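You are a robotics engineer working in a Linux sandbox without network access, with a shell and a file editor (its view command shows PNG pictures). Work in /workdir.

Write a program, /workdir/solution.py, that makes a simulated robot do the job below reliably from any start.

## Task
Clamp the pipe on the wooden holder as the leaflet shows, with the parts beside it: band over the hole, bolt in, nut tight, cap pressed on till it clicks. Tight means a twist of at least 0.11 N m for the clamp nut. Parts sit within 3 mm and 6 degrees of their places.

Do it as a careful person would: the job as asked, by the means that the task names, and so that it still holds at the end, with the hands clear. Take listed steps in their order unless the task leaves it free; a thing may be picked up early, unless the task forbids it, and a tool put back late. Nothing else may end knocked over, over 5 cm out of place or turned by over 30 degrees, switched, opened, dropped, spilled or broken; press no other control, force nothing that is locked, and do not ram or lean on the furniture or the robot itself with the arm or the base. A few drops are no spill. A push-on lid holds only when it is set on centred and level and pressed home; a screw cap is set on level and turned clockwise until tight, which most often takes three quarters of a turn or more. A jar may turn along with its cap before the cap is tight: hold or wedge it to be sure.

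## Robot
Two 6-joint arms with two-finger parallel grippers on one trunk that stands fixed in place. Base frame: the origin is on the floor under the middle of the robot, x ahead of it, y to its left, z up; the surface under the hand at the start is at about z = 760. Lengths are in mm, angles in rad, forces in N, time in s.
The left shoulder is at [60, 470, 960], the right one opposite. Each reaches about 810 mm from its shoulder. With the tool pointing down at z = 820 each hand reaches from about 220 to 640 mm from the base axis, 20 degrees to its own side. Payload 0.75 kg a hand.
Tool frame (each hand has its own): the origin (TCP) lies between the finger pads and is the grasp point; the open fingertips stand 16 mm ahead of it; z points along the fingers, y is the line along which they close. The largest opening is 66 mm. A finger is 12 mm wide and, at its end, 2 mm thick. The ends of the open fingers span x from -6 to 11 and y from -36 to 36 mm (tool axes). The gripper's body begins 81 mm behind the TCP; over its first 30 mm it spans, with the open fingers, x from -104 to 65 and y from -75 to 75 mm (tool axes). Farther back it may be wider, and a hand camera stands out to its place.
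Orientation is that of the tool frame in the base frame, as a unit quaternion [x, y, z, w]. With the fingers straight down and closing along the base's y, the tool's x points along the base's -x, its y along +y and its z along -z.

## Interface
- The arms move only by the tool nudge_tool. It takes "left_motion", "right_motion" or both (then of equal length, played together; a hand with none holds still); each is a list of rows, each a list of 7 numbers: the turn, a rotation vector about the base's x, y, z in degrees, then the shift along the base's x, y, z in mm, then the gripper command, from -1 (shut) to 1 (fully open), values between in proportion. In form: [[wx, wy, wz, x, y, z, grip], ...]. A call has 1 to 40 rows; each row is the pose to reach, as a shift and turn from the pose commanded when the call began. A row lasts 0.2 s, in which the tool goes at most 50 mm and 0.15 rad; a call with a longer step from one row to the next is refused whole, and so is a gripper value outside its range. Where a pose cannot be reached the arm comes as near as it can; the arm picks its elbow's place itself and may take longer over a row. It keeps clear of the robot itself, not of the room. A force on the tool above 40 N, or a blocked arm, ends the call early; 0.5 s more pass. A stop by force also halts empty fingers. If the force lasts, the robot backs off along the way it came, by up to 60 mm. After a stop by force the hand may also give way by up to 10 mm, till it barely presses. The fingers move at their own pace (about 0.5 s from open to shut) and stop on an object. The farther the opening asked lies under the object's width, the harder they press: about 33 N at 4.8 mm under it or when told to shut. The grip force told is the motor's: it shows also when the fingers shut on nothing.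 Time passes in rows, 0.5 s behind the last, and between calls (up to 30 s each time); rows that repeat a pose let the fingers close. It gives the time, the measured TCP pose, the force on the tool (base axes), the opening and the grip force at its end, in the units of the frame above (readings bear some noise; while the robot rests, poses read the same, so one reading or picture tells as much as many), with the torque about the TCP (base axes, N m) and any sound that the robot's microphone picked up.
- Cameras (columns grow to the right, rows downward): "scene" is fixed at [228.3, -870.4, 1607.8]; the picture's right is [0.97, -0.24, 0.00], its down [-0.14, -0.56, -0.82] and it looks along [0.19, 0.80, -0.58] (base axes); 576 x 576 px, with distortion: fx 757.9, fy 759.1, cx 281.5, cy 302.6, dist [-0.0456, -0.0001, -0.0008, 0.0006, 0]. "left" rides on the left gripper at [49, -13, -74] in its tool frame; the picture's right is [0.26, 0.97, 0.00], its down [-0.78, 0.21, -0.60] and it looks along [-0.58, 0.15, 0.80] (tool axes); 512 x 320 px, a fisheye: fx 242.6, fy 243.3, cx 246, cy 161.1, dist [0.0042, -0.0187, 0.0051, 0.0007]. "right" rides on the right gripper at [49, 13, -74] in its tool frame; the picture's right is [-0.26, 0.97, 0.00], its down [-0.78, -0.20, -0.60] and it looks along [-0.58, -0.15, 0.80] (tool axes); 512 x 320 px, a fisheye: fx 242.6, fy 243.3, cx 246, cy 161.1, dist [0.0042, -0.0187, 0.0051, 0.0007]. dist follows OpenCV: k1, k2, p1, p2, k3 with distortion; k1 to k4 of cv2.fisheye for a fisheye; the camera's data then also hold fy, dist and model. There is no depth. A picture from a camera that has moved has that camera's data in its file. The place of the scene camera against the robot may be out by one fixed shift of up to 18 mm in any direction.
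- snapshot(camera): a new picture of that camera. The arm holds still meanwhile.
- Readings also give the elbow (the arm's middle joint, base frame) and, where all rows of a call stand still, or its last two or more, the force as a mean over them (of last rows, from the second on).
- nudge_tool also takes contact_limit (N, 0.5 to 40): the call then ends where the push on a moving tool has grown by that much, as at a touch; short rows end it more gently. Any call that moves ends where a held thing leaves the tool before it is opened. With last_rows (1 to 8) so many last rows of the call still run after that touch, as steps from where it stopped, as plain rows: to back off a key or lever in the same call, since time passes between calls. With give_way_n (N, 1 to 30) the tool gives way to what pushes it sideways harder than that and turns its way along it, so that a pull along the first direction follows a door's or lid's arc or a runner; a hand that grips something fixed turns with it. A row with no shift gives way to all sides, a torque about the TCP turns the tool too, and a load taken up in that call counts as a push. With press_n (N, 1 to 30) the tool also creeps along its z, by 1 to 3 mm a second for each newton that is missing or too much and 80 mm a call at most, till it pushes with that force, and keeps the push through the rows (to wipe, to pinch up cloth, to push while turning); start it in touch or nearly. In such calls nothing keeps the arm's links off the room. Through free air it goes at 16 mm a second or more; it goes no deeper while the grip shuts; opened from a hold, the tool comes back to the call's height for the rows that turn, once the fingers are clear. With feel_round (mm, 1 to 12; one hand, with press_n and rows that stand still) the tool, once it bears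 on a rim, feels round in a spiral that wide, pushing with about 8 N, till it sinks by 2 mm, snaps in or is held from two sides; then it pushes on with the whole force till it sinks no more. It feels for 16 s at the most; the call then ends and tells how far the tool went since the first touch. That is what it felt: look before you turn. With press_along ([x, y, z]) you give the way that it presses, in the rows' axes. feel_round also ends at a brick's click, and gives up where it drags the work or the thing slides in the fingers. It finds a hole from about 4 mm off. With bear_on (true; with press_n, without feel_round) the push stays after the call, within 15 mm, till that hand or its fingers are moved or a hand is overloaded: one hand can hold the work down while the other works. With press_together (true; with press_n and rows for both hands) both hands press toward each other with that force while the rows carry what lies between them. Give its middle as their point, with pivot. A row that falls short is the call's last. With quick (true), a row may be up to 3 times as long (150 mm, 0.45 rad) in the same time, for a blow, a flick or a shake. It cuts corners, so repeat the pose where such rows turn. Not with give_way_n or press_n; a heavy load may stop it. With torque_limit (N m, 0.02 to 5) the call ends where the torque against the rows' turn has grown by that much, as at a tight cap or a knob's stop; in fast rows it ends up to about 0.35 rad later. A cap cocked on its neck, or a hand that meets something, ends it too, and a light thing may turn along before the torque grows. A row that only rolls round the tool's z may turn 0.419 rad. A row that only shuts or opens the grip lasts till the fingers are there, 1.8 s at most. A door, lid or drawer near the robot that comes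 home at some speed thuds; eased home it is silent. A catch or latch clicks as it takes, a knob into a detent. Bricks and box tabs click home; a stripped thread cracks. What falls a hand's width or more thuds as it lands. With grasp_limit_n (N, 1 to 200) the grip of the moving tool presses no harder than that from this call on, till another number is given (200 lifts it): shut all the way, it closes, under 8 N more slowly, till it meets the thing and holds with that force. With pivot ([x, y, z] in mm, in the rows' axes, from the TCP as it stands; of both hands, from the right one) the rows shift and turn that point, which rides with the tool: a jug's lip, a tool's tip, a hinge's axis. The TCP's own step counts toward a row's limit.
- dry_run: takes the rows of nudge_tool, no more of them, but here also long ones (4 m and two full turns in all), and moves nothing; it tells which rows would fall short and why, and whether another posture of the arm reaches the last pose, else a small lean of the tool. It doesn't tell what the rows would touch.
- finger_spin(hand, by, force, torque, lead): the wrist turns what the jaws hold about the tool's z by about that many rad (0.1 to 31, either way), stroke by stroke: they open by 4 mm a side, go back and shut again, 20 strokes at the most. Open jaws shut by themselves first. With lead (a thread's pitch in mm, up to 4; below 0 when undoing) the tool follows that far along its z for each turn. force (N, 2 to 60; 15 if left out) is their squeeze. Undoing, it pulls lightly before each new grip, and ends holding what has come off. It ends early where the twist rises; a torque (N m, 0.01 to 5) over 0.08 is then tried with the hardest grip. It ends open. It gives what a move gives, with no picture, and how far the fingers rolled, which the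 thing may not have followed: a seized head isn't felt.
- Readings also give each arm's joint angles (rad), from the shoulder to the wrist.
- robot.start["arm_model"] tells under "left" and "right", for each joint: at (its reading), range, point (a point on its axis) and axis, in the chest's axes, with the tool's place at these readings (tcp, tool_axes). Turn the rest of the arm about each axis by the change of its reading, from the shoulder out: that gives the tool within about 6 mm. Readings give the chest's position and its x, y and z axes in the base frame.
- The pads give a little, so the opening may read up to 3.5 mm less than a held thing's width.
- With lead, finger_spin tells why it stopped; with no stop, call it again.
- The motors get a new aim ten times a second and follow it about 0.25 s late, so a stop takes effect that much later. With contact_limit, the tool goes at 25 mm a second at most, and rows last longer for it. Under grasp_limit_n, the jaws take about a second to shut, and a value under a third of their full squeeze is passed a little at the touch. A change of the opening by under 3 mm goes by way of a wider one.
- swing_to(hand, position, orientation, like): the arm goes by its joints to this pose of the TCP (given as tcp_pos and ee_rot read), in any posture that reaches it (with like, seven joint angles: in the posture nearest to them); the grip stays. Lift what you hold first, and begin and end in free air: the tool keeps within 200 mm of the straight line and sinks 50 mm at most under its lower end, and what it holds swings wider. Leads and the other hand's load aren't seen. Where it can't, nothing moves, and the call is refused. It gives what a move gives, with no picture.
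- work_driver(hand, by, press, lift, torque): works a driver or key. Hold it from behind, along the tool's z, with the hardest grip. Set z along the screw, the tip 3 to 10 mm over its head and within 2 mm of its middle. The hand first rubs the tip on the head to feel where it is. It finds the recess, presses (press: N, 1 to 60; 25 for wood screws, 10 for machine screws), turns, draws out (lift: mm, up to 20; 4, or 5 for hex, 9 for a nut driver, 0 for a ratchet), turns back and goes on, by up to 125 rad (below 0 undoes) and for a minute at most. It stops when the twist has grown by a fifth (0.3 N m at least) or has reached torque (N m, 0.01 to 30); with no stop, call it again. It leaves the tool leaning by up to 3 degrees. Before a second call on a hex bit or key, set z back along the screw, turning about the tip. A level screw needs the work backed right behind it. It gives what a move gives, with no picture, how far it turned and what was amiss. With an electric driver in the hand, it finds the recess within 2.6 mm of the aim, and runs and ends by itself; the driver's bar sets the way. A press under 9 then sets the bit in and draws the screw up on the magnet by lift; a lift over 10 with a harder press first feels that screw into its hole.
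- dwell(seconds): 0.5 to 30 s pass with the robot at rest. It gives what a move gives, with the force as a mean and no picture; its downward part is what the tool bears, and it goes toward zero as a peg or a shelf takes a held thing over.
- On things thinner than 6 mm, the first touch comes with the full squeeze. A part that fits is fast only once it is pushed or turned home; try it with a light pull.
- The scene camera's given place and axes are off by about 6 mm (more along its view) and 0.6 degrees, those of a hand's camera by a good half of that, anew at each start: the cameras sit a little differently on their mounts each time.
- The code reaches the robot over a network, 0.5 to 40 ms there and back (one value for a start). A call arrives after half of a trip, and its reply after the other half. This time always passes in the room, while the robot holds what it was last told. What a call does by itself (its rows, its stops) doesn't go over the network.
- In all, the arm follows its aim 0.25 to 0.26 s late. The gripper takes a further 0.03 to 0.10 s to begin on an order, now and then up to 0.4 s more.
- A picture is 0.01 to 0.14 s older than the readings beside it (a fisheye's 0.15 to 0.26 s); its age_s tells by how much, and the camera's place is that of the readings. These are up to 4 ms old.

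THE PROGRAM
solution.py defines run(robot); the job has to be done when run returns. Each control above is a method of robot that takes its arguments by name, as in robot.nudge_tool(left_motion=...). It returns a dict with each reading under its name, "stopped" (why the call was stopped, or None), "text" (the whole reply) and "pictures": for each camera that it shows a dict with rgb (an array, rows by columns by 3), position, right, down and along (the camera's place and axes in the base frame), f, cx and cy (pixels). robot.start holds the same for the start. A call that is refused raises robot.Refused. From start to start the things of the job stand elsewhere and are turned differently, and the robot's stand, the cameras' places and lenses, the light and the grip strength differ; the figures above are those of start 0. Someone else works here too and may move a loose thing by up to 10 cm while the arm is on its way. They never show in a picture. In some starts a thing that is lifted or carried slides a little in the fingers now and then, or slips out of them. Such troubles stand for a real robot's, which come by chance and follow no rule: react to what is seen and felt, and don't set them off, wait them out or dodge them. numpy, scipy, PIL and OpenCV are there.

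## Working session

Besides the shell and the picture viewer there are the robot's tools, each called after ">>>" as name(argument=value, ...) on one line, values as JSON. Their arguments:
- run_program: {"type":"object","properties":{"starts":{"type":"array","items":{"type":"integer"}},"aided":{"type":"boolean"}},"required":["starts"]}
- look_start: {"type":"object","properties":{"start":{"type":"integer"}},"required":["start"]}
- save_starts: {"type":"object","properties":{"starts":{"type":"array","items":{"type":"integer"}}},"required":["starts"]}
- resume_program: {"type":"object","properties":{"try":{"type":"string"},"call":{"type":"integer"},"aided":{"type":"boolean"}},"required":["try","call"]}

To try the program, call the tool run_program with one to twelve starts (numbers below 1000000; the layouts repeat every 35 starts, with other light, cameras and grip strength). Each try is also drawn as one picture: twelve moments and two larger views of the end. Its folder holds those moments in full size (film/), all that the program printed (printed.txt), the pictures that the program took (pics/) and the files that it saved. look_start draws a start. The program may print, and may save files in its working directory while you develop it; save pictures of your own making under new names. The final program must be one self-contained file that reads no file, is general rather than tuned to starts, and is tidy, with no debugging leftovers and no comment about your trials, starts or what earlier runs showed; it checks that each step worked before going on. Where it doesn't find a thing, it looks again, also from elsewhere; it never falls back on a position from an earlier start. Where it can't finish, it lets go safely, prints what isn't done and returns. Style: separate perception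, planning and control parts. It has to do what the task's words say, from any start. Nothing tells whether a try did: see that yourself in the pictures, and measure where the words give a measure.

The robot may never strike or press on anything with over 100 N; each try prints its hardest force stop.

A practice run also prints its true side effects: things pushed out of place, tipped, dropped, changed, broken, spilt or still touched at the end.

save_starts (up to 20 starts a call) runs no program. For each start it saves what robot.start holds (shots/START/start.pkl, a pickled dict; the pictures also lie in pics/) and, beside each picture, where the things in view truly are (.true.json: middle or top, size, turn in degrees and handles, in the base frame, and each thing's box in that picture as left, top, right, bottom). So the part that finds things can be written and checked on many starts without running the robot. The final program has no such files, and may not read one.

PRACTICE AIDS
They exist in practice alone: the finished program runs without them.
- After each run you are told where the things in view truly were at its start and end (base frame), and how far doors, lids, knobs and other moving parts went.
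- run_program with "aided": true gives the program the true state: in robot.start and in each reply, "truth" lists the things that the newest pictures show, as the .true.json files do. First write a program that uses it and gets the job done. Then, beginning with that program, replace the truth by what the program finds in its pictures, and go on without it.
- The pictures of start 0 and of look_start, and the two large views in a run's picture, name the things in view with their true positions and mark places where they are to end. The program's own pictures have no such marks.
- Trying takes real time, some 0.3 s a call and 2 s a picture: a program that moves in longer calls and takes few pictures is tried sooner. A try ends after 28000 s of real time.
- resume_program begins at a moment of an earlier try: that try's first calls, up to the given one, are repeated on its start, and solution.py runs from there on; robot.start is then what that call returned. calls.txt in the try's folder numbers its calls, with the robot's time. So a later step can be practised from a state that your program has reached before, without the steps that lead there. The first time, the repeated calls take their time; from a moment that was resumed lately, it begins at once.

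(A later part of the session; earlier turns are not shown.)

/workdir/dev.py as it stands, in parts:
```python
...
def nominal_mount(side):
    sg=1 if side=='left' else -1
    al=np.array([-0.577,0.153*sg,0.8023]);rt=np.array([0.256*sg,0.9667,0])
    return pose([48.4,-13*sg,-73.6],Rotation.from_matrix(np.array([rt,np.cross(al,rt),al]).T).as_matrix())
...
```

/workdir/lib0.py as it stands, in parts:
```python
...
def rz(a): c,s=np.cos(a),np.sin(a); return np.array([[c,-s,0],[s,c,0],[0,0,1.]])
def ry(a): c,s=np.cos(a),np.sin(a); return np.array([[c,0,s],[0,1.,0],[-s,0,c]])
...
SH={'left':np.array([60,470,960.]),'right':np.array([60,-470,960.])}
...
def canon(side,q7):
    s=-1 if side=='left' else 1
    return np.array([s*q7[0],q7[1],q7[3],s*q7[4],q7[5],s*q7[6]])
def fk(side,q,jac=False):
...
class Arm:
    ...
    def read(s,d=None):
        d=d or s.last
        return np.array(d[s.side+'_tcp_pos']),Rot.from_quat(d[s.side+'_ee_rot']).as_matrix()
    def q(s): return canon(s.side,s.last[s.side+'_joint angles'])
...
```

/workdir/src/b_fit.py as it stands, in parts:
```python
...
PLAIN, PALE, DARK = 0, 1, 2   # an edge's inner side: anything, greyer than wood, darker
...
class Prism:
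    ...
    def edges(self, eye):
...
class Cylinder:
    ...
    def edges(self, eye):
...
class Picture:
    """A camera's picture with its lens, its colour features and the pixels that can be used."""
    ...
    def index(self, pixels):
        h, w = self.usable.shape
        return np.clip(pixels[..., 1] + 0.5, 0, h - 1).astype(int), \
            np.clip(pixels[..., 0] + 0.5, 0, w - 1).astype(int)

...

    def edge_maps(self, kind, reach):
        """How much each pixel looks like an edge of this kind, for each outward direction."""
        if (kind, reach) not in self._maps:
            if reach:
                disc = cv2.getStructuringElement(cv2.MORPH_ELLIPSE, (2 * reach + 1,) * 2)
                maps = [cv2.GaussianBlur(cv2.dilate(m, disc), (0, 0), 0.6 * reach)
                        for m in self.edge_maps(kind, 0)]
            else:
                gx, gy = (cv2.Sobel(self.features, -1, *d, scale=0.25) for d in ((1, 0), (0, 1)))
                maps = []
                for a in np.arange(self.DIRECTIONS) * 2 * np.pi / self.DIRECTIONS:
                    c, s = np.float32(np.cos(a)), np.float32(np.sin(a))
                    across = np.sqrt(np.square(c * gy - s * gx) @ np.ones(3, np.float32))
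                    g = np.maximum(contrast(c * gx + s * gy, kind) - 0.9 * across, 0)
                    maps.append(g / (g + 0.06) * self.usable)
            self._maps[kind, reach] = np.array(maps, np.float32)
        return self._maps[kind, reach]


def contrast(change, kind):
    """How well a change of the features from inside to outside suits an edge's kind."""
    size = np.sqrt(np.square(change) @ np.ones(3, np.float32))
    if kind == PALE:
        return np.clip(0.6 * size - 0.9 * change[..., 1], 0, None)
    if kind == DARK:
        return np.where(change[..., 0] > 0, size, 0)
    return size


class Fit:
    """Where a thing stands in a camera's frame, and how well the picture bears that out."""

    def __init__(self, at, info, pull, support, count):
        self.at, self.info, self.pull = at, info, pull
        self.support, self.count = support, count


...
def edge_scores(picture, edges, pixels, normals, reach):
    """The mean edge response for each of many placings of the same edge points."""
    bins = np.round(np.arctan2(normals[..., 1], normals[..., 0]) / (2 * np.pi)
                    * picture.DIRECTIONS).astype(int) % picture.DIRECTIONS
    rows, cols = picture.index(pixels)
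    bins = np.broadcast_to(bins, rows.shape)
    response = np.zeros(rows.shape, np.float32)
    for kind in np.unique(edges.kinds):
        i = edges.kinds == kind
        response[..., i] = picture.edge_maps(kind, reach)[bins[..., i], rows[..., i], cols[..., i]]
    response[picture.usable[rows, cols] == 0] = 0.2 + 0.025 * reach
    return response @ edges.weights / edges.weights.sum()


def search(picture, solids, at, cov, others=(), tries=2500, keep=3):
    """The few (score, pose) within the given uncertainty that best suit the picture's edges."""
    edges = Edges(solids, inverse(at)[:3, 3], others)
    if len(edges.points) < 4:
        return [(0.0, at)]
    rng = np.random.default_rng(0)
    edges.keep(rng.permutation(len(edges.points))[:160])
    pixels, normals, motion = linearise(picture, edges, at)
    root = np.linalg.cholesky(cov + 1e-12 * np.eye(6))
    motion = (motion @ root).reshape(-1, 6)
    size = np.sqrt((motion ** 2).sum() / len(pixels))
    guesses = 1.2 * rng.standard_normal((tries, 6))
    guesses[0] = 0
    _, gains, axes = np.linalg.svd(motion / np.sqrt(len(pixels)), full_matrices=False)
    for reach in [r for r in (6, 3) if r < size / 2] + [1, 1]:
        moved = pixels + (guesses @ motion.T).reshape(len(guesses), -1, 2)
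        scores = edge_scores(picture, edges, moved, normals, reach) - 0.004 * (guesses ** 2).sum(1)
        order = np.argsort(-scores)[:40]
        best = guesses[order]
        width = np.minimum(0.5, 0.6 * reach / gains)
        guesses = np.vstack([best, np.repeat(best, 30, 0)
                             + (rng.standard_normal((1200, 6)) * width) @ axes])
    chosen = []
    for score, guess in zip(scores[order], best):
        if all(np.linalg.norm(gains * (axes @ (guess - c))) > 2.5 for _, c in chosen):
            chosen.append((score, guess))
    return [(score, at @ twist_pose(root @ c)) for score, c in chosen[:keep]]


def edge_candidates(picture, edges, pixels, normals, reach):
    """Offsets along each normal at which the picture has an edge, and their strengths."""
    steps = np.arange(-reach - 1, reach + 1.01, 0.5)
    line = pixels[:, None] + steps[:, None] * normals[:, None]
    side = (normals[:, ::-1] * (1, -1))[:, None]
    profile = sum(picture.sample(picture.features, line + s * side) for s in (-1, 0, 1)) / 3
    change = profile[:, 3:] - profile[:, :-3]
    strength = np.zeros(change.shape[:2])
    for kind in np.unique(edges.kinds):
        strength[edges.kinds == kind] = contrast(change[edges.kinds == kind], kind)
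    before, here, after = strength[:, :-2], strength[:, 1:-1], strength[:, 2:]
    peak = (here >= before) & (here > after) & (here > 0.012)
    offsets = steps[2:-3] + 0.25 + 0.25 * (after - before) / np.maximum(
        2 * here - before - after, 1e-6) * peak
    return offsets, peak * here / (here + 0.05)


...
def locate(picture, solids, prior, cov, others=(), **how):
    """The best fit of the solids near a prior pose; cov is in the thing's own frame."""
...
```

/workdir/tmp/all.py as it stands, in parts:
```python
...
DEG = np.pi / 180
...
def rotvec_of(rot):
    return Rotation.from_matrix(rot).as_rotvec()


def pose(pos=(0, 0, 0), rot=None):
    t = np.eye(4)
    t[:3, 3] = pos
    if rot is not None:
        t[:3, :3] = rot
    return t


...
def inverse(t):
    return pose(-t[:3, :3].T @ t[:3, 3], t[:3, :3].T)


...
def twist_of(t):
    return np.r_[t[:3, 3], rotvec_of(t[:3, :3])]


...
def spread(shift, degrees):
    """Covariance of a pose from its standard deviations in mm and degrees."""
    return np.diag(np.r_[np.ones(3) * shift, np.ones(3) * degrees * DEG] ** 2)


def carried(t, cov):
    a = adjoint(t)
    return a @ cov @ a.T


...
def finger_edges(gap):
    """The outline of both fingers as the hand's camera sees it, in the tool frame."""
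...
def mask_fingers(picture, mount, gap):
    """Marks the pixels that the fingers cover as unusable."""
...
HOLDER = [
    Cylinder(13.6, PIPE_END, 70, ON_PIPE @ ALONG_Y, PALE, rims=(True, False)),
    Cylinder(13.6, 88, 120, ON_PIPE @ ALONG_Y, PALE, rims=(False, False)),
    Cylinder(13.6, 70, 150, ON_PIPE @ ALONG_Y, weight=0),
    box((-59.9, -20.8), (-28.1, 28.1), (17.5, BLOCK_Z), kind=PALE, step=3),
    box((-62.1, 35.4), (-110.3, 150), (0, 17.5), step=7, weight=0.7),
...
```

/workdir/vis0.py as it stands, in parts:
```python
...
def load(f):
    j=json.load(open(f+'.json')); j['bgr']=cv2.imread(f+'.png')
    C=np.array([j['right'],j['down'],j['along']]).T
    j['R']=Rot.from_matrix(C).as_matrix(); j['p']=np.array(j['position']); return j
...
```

```bash
cd /workdir; export OMP_NUM_THREADS=1; python3 - <<'EOF'
s=open('/workdir/src/b_fit.py').read()
a=s.index("    def edge_maps(self");b=s.index("class Fit:")
s=s[:a]+'''    def edge_maps(self, kind, reach):
        """How much each pixel looks like an edge of this kind, for each outward direction."""
        if (kind, reach) in self._maps:
            return self._maps[kind, reach]
        maps = np.empty((self.DIRECTIONS,) + self.usable.shape, np.uint8)
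        if reach:
            square = np.ones((2 * reach + 1,) * 2, np.uint8)
            for i, m in enumerate(self.edge_maps(kind, 0)):
                maps[i] = cv2.blur(cv2.dilate(m, square), (reach + 1 + reach % 2 * (reach < 2),) * 2)
        else:
            gx, gy = ([cv2.Sobel(f, -1, *d, scale=0.25) for f in cv2.split(self.features)]
                      for d in ((1, 0), (0, 1)))
            xx, xy, yy = (sum(p * q for p, q in zip(u, v)) for u, v in ((gx, gx), (gx, gy), (gy, gy)))
            half = self.DIRECTIONS // 2
            ways = [(float(np.cos(a)), float(np.sin(a))) for a in np.arange(half) * np.pi / half]
            sizes = [cv2.sqrt(np.abs(c * c * xx + 2 * c * s * xy + s * s * yy)) for c, s in ways]
            for i, (c, s) in enumerate(ways):
                light, grey = c * gx[0] + s * gy[0], c * gx[1] + s * gy[1]
                across = 0.9 * sizes[(i + half // 2) % half]
                for j, sign in ((i, 1), (i + half, -1)):
                    g = np.maximum(contrast(sizes[i], sign * light, sign * grey, kind) - across, 0)
                    maps[j] = cv2.divide(g, g + 0.06, scale=255, dtype=cv2.CV_8U) * self.usable
        self._maps[kind, reach] = maps
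        return maps


def contrast(size, lighter, greyer, kind):
    """How well a change of the features from inside to outside suits an edge's kind."""
    if kind == PALE:
        return np.maximum(0.6 * size - 0.9 * greyer, 0)
    if kind == DARK:
        return size * (lighter > 0)
    return size


'''+s[b:]
s=s.replace("(reach + 1 + reach % 2 * (reach < 2),) * 2","(reach // 2 * 2 + 3,) * 2")
a=s.index("    rows, cols = picture.index(pixels)\n    bins");b=s.index("def search(")
s=s[:a]+'''    rows, cols = picture.index(pixels)
    flat = rows * picture.usable.shape[1] + cols
    response = np.zeros(flat.shape, np.float32)
    for kind in np.unique(edges.kinds):
        i = edges.kinds == kind
        response[:, i] = picture.edge_maps(kind, reach).take(
            flat[:, i] + bins[i] * picture.usable.size)
    response[picture.usable.take(flat) == 0] = 50 + 6 * reach
    return response @ edges.weights / edges.weights.sum() / 255


'''+s[b:]
s=s.replace('''        strength[edges.kinds == kind] = contrast(change[edges.kinds == kind], kind)''','''        c = change[edges.kinds == kind]
        strength[edges.kinds == kind] = contrast(np.linalg.norm(c, axis=-1), c[..., 0], c[..., 1], kind)''')
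s=s.replace("moved = pixels + (guesses @ motion.T).reshape(len(guesses), -1, 2)","moved = np.float32(pixels + (guesses @ motion.T).reshape(len(guesses), -1, 2))")
s=s.replace(".astype(int), \\\n            np.clip(pixels[..., 0] + 0.5, 0, w - 1).astype(int)",".astype(np.int32), \\\n            np.clip(pixels[..., 0] + 0.5, 0, w - 1).astype(np.int32)")
open('/workdir/src/b_fit.py','w').write(s)
EOF
cat > tmp/k1.py <<'EOF'
import sys; sys.path.insert(0,'/workdir')
from dev import *
import lib0
rows=[];t0=time.time()
for s in (4,5,8,18,30):
    V=pickle.load(open(f'runs/007_start{s}/views.pkl','rb'));mounts={}
    for side,log,r,H in V:
        pic=Picture(r['pictures'][side]);gap=log['last'][side+'_finger_gap']
        if side not in mounts:
            M=nominal_mount(side);mounts[side]=inverse(locate(pic,finger_edges(gap),inverse(M),carried(M,spread(2.8,0.3))).at);pic._maps={}
        mask_fingers(pic,mounts[side],gap)
        tool=pose(log['last'][side+'_tcp_pos'],Rotation.from_quat(log['last'][side+'_ee_rot']).as_matrix())
        W=pose((H[0],H[1],760));at=inverse(tool@mounts[side])@W
        cov=carried(inverse(W)@tool@pose((0,0,-100)),spread(6,2.5))
        f=locate(pic,HOLDER,at,cov)
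        true=W@inverse(f.at)@inverse(mounts[side])
        rows.append(dict(s=s,side=side,q=lib0.canon(side,log['last'][side+'_joint angles']),qc=log['qc'],tool=tool,true=true,sup=f.support,n=f.count,info=f.info,W=W,told=pic.told))
        e=np.r_[true[:3,3]-tool[:3,3],rotvec_of(true[:3,:3]@tool[:3,:3].T)/DEG]
        if s in(8,): print(s,side,'%.2f %d'%(f.support,f.count),e,rows[-1]['q'])
print(time.time()-t0,len(rows),np.round([r['sup'] for r in rows],2));pickle.dump(rows,open('tmp/k1.pkl','wb'))
EOF
python3 tmp/k1.py
```

```text
8 right 0.43 327 [ 3.83 -4.07  1.03 -0.36  2.41 -3.08] [ 1.07  0.91  0.67 -0.07  1.56  0.48]
8 right 0.44 272 [ 2.08 -4.98 -0.06  0.02  2.26 -2.51] [1.07 0.86 0.76 0.03 1.38 0.93]
8 right 0.43 457 [ 6.02 -3.23  1.17  0.61  2.04 -3.53] [ 1.11  0.64  1.22 -0.31  1.22  0.04]
8 right 0.42 472 [ 4.94 -2.51 -1.44  0.47  1.56 -3.06] [ 0.96  0.66  1.12 -0.13  1.26 -0.49]
8 right 0.41 451 [ 5.61 -2.51 -0.47  0.22  2.3  -2.99] [ 0.99  0.63  1.2  -0.11  1.21 -0.2 ]
8 right 0.44 272 [ 3.01 -5.6   0.33  0.01  2.29 -2.94] [ 1.14  1.01  0.52 -0.16  1.55  0.92]
8 right 0.46 366 [ 4.34 -4.59  0.74 -0.28  2.14 -2.85] [ 1.02  0.99  0.45 -0.01  1.76  0.21]
8 right 0.41 471 [ 5.28 -0.61 -2.02  0.64  1.7  -3.39] [ 0.93  0.61  1.31 -0.14  1.01 -0.75]
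8 right 0.44 327 [ 4.48 -3.08  0.36 -0.13  2.83 -2.88] [1.03 0.68 1.11 0.02 1.18 0.48]
8 right 0.41 330 [ 4.46 -2.61  0.81  0.1   3.03 -3.13] [ 1.09  0.65  1.2  -0.07  1.1   0.64]
8 left 0.45 433 [3.21 6.77 3.4  0.51 2.12 1.25] [-0.82  0.81  0.73  0.15  1.87  0.79]
8 left 0.46 395 [3.14 7.1  3.35 0.62 2.22 1.3 ] [-0.89  0.54  1.34  0.07  1.32 -0.04]
8 left 0.48 455 [2.62 6.52 1.52 1.21 1.83 1.09] [-0.88  0.93  0.53  0.03  2.    0.  ]
8 left 0.48 401 [2.95 6.72 4.42 1.34 2.01 1.07] [-0.76  0.95  0.58 -0.05  1.93  0.46]
8 left 0.45 325 [3.04 5.58 2.53 0.59 3.22 0.86] [-0.83  0.29  1.72 -0.21  0.94 -0.31]
8 left 0.49 430 [3.52 5.91 3.32 0.74 2.18 0.59] [-0.72  0.81  0.8  -0.23  1.81  0.07]
8 left 0.43 441 [ 2.29  4.57  1.23 -0.04  2.19  0.72] [-0.58  0.45  1.56 -0.34  1.16  0.78]
8 left 0.46 364 [4.09 7.51 3.89 0.79 2.37 1.45] [-1.09  0.52  1.4   0.27  1.28 -0.64]
8 left 0.46 388 [3.49 6.03 2.59 0.66 2.23 1.21] [-0.7   0.61  1.13 -0.01  1.51  0.98]
8 left 0.43 443 [1.24 5.77 1.91 0.57 0.91 1.29] [-0.81  0.55  1.33  0.09  1.3   0.67]
36.555639028549194 90 [0.57 0.56 0.52 0.59 0.51 0.57 0.48 0.53 0.54 0.57 0.54 0.58 0.52 0.58 0.56 0.57 0.58 0.46 0.53 0.54 0.45 0.46 0.51 0.44 0.46 0.45 0.46 0.49 0.44 0.5  0.43 0.44 0.43 0.42 0.41 0.44 0.46 0.41 0.44
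 0.41 0.45 0.46 0.48 0.48 0.45 0.49 0.43 0.46 0.46 0.43 0.4  0.45 0.48 0.42 0.47 0.43 0.44 0.48 0.45 0.48 0.56 0.54 0.57 0.49 0.55 0.56 0.59 0.56 0.58 0.55 0.58 0.56 0.57 0.56 0.57 0.55 0.55 0.58
 0.54 0.56 0.52 0.54 0.5  0.47 0.53 0.52 0.47 0.5  0.52 0.47]
```

```bash
cd /workdir; export OMP_NUM_THREADS=1; cat > tmp/k2.py <<'EOF'
import sys; sys.path.insert(0,'/workdir')
from dev import *
import lib0
rows=pickle.load(open('tmp/k1.pkl','rb'))
def grav(side,q):
    p,R,J=lib0.fk(side,q,True)
    S=lib0.SH[side];R1=lib0.rz(q[0])@lib0.ry(q[1]);E=S+R1@[59.55,0,300];Wr=p-199.7*R[:,2]
    ms=[(0.8,S+R1@[20,0,220],1),(0.75,E+(Wr-E)*0.55,3),(1.0,Wr+R@[-5,0,75],5)]
    t=np.zeros(6);O=[S,S,E,Wr,Wr,Wr]
    for m,c,last in ms:
        for i in range(last+1): t[i]+=np.cross(c-O[i],[0,0,-9.81*m])@J[3:,i]/1000
    return t,J
groups=sorted({(r['s'],r['side']) for r in rows})
def fit(feats,show=True):
    A=[];b=[];nf=len(feats)
    Wt=np.r_[np.ones(3)/0.7,np.ones(3)/(0.3*DEG)]
    for r in rows:
        e=np.r_[r['true'][:3,3]-r['tool'][:3,3],rotvec_of(r['true'][:3,:3]@r['tool'][:3,:3].T)]
        t,J=grav(r['side'],r['q']);r['t']=t;a=np.zeros((6,nf+9*len(groups)));g=groups.index((r['s'],r['side']))
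        for k,(j,fn) in enumerate(feats): a[:,k]=J[:,j]*fn(r,t)
        a[:,nf+9*g:nf+9*g+6]=J;a[3:,nf+9*g+6:nf+9*g+9]=r['tool'][:3,:3]
        A.append(a*Wt[:,None]);b.append(e*Wt)
    A=np.vstack(A);b=np.concatenate(b);P=np.diag(np.r_[np.zeros(nf)+1,np.tile(np.r_[np.ones(6)/0.03,np.ones(3)/0.006],len(groups))])
    x=np.linalg.lstsq(np.vstack([A,P]),np.r_[b,np.zeros(len(P))],rcond=None)[0]
    res=(b-A@x).reshape(-1,6)/Wt;res[:,3:]/=DEG
    print('rms',res.std(0),'coef',x[:nf]*1000)
    if show:
        for g,G in enumerate(groups): print(G,x[nf+9*g:nf+9*g+9]*1000)
fit([],False)
G=[(j,lambda r,t,j=j:t[j]) for j in(1,2,3,4)]
fit(G,False)
Bk=[(j,lambda r,t,j=j:np.tanh(t[j]/0.05)) for j in(3,4)]
fit(G+Bk,False)
F=[(j,lambda r,t,j=j:(r['qc'][j]-r['q'][j])) for j in range(6)]
fit(G+Bk+F)
print(np.mean([r['t'] for r in rows],0),np.std([r['t'] for r in rows],0))
E=np.array([twist_of(inverse(r['tool']@nominal_mount(r['side']))@r['told']) for r in rows]);print(E.mean(0),E.std(0))
E=np.array([np.r_[lib0.fk(r['side'],r['q'])[0]-r['tool'][:3,3],rotvec_of(lib0.fk(r['side'],r['q'])[1]@r['tool'][:3,:3].T)/DEG] for r in rows]);print(E.mean(0),E.std(0))
EOF
python3 tmp/k2.py
```

```text
rms [1.06 1.12 1.12 0.25 0.37 0.19] coef []
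rms [1.05 1.07 1.04 0.22 0.37 0.2 ] coef [ 1.08 -0.54 23.5   8.92]
rms [1.06 1.06 1.04 0.22 0.37 0.2 ] coef [ 1.07 -0.56 17.79  1.2   0.75  1.15]
rms [1.06 1.06 0.99 0.21 0.36 0.18] coef [   1.06    0.1    19.24    4.23    0.73    0.66   44.33   13.95   60.09   67.65   98.37 -189.69]
(4, 'left') [ 15.01 -39.32  40.76 -58.43 -51.22 -63.08  -7.47   2.33  -2.52]
(5, 'left') [-18.15  -5.34 -12.57  32.93 -21.65 -23.1   -6.13   3.77  -0.89]
(5, 'right') [ 11.55 -13.73   3.16 -24.14 -16.67  28.34  -0.14   6.55   1.09]
(8, 'left') [ 19.49  -6.87 -13.59 -17.69  33.05  -0.55   5.04  12.96   0.  ]
(8, 'right') [-19.95   6.64 -33.94  30.33  35.51  26.75  -0.76   2.11   1.05]
(18, 'left') [ -7.68 -14.24 -19.04  31.31  22.97 100.73  -2.74   2.56   3.96]
(18, 'right') [-31.92 -42.71  38.42  86.19 -16.99 -63.25   3.13   6.27  -2.54]
(30, 'left') [ 21.11 -13.21  -5.25 -42.15  16.03 -85.43  -7.57   7.3   -3.43]
(30, 'right') [-18.85 -12.53  -5.86  37.76  32.49  33.76   1.03  -2.11   1.34]
[ 0.    9.4   4.09  0.    0.04 -0.  ] [0.   0.99 0.14 0.1  0.12 0.01]
[-0.01 -0.01  0.06  0.   -0.   -0.  ] [0.4  0.28 0.29 0.   0.   0.  ]
[-0.03  0.06  0.06 -0.    0.03 -0.01] [0.3  0.27 0.39 0.08 0.06 0.07]
```

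```bash
cd /workdir; export OMP_NUM_THREADS=1
cat > tmp/k3.py <<'EOF'
import sys; sys.path.insert(0,'/workdir')
from dev import *
import lib0
exec(open('tmp/k2.py').read().split('groups=')[0].split('import lib0')[1])
def table(logs,side):
    D=[];T=[];G=[]
    for l in logs:
        r=l['last'];q=lib0.canon(side,r[side+'_joint angles']);t,J=grav(side,q)
        F=np.r_[np.array(r[side+'_contact_force'])/1000,r[side+'_moment']]
        p=np.array(r[side+'_tcp_pos']);R=Rotation.from_quat(r[side+'_ee_rot']).as_matrix()
        D.append(l['qc']-q);T.append(J.T@F);G.append(t)
    return np.array(D)*1000,np.array(T),np.array(G)
D,T,G=table(pickle.load(open('runs/004_start0/log.pkl','rb')),'left')
for j in range(6):
    A=np.c_[T[:,j],np.ones(len(T))];x=np.linalg.lstsq(A,D[:,j],rcond=None)[0];print(j,x,'res',(D[:,j]-A@x).std(),'range T',T[:,j].min(),T[:,j].max(),'G',G[:,j].mean())
for s in (5,8,18,30):
  V=pickle.load(open(f'runs/007_start{s}/views.pkl','rb'))
  for side in('left','right'):
    D,T,G=table([v[1] for v in V if v[0]==side],side);o=[]
    for j in range(6):
        A=np.c_[T[:,j],np.ones(len(T))];x=np.linalg.lstsq(A,D[:,j],rcond=None)[0];o.append('%6.1f %5.1f (%.1f) |T|%.2f'%(*x,(D[:,j]-A@x).std(),np.median(abs(T[:,j]))))
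    print(s,side[0],' | '.join(o))
EOF
python3 tmp/k3.py
```

```text
0 [-2.44  0.67] res 2.370401842007592 range T -1.1235334540155242 0.6549028856599364 G 0.0
1 [-0.89 11.86] res 5.234145720130857 range T -1.7420200553842544 2.1084902602662203 G 9.973879241127346
2 [  0.01 -39.64] res 3.974933704254209 range T -3.3395157397312616 3.5628207810880923 G 4.136209314788604
3 [-3.31  3.96] res 2.1121941086369103 range T -0.35060317192929147 0.2345570606560161 G -0.029061043840104498
4 [-2.65 18.93] res 4.518254760426108 range T -2.853392543331512 2.6722314013087107 G 0.029052946141543426
5 [-16.52  -2.88] res 2.8012434721428616 range T -0.11977027588788206 0.11930120645271312 G 0.00019789504966734921
5 l    1.1  -4.5 (4.2) |T|0.30 |    8.8 -19.0 (20.4) |T|1.19 |    1.4  11.3 (38.7) |T|3.23 |  -35.7  12.8 (11.4) |T|0.07 |   -2.1 -19.3 (30.4) |T|2.57 |  -38.5  -4.1 (6.8) |T|0.08
5 r   -1.1   4.7 (3.9) |T|0.31 |   14.0  -7.7 (12.7) |T|1.07 |   -6.2 -14.4 (11.8) |T|2.94 |    0.0  -7.8 (10.2) |T|0.14 |    4.6   1.3 (12.7) |T|2.23 |  -17.3   4.0 (5.6) |T|0.09
8 l   -4.8  -8.8 (3.6) |T|0.34 |    5.0 -12.9 (14.1) |T|0.78 |   -0.2  13.7 (20.9) |T|3.01 |   13.7  21.2 (4.8) |T|0.09 |   -0.9 -24.2 (18.9) |T|2.22 | -138.1 -10.2 (6.2) |T|0.09
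8 r    1.2   4.7 (5.2) |T|0.17 |   10.9  -9.4 (8.7) |T|1.09 |   -3.7 -18.8 (11.4) |T|3.27 |  -52.2 -15.4 (10.7) |T|0.09 |    1.8   7.1 (10.7) |T|2.45 |   -3.9   8.9 (8.9) |T|0.11
18 l   -1.1  -7.1 (3.9) |T|0.38 |   16.5  -8.5 (7.9) |T|0.58 |   -4.0  -6.0 (10.5) |T|3.08 |  -47.5   9.6 (7.6) |T|0.09 |    1.8  -4.9 (13.6) |T|1.97 |  -10.5  -3.5 (5.8) |T|0.10
18 r    1.4   7.7 (3.0) |T|0.26 |    6.0 -15.2 (14.5) |T|1.30 |   -0.2   2.4 (24.9) |T|3.71 |  -20.0 -19.2 (8.8) |T|0.08 |   -2.2 -11.8 (21.9) |T|2.91 |   -4.3  16.4 (6.6) |T|0.08
30 l   -0.3  -5.2 (5.1) |T|0.59 |    7.3 -16.2 (9.8) |T|0.83 |   -0.6   1.8 (15.3) |T|3.20 |  -29.5   8.2 (9.8) |T|0.13 |   -1.4  -4.3 (12.4) |T|2.65 |  -49.8   1.0 (5.4) |T|0.09
30 r   -7.4   5.5 (1.9) |T|0.30 |    8.6 -32.1 (20.5) |T|1.41 |   -3.0  27.3 (36.4) |T|2.68 |  -11.1 -22.3 (4.0) |T|0.08 |    2.3 -32.6 (26.3) |T|2.98 |  -78.7  10.7 (7.2) |T|0.07
```

```bash
cd /workdir; ls; ls src tmp runs | head -100
```

```text
__pycache__
dev.py
holder_true.json
lib0.py
mont.py
pics
runs
shots
solution.py
src
start0
tmp
vis0.py
runs:
003_start0
004_start0
005_start0
006_start0
006_start1
006_start10
006_start11
006_start2
006_start3
006_start4
006_start5
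006_start6
006_start7
006_start8
006_start9
007_start18
007_start30
007_start4
007_start5
007_start8

src:
a_geometry.py
b_fit.py
c_models.py

tmp:
a.png
all.py
b.png
b1.py
ba.pkl
ba.py
f.py
f2.py
f3.pkl
f3.py
h1.pkl
h1.py
h2.pkl
h2.py
h3.pkl
h3.py
k1.pkl
k1.py
k2.py
k3.py
m0.png
m1.png
m2.png
```

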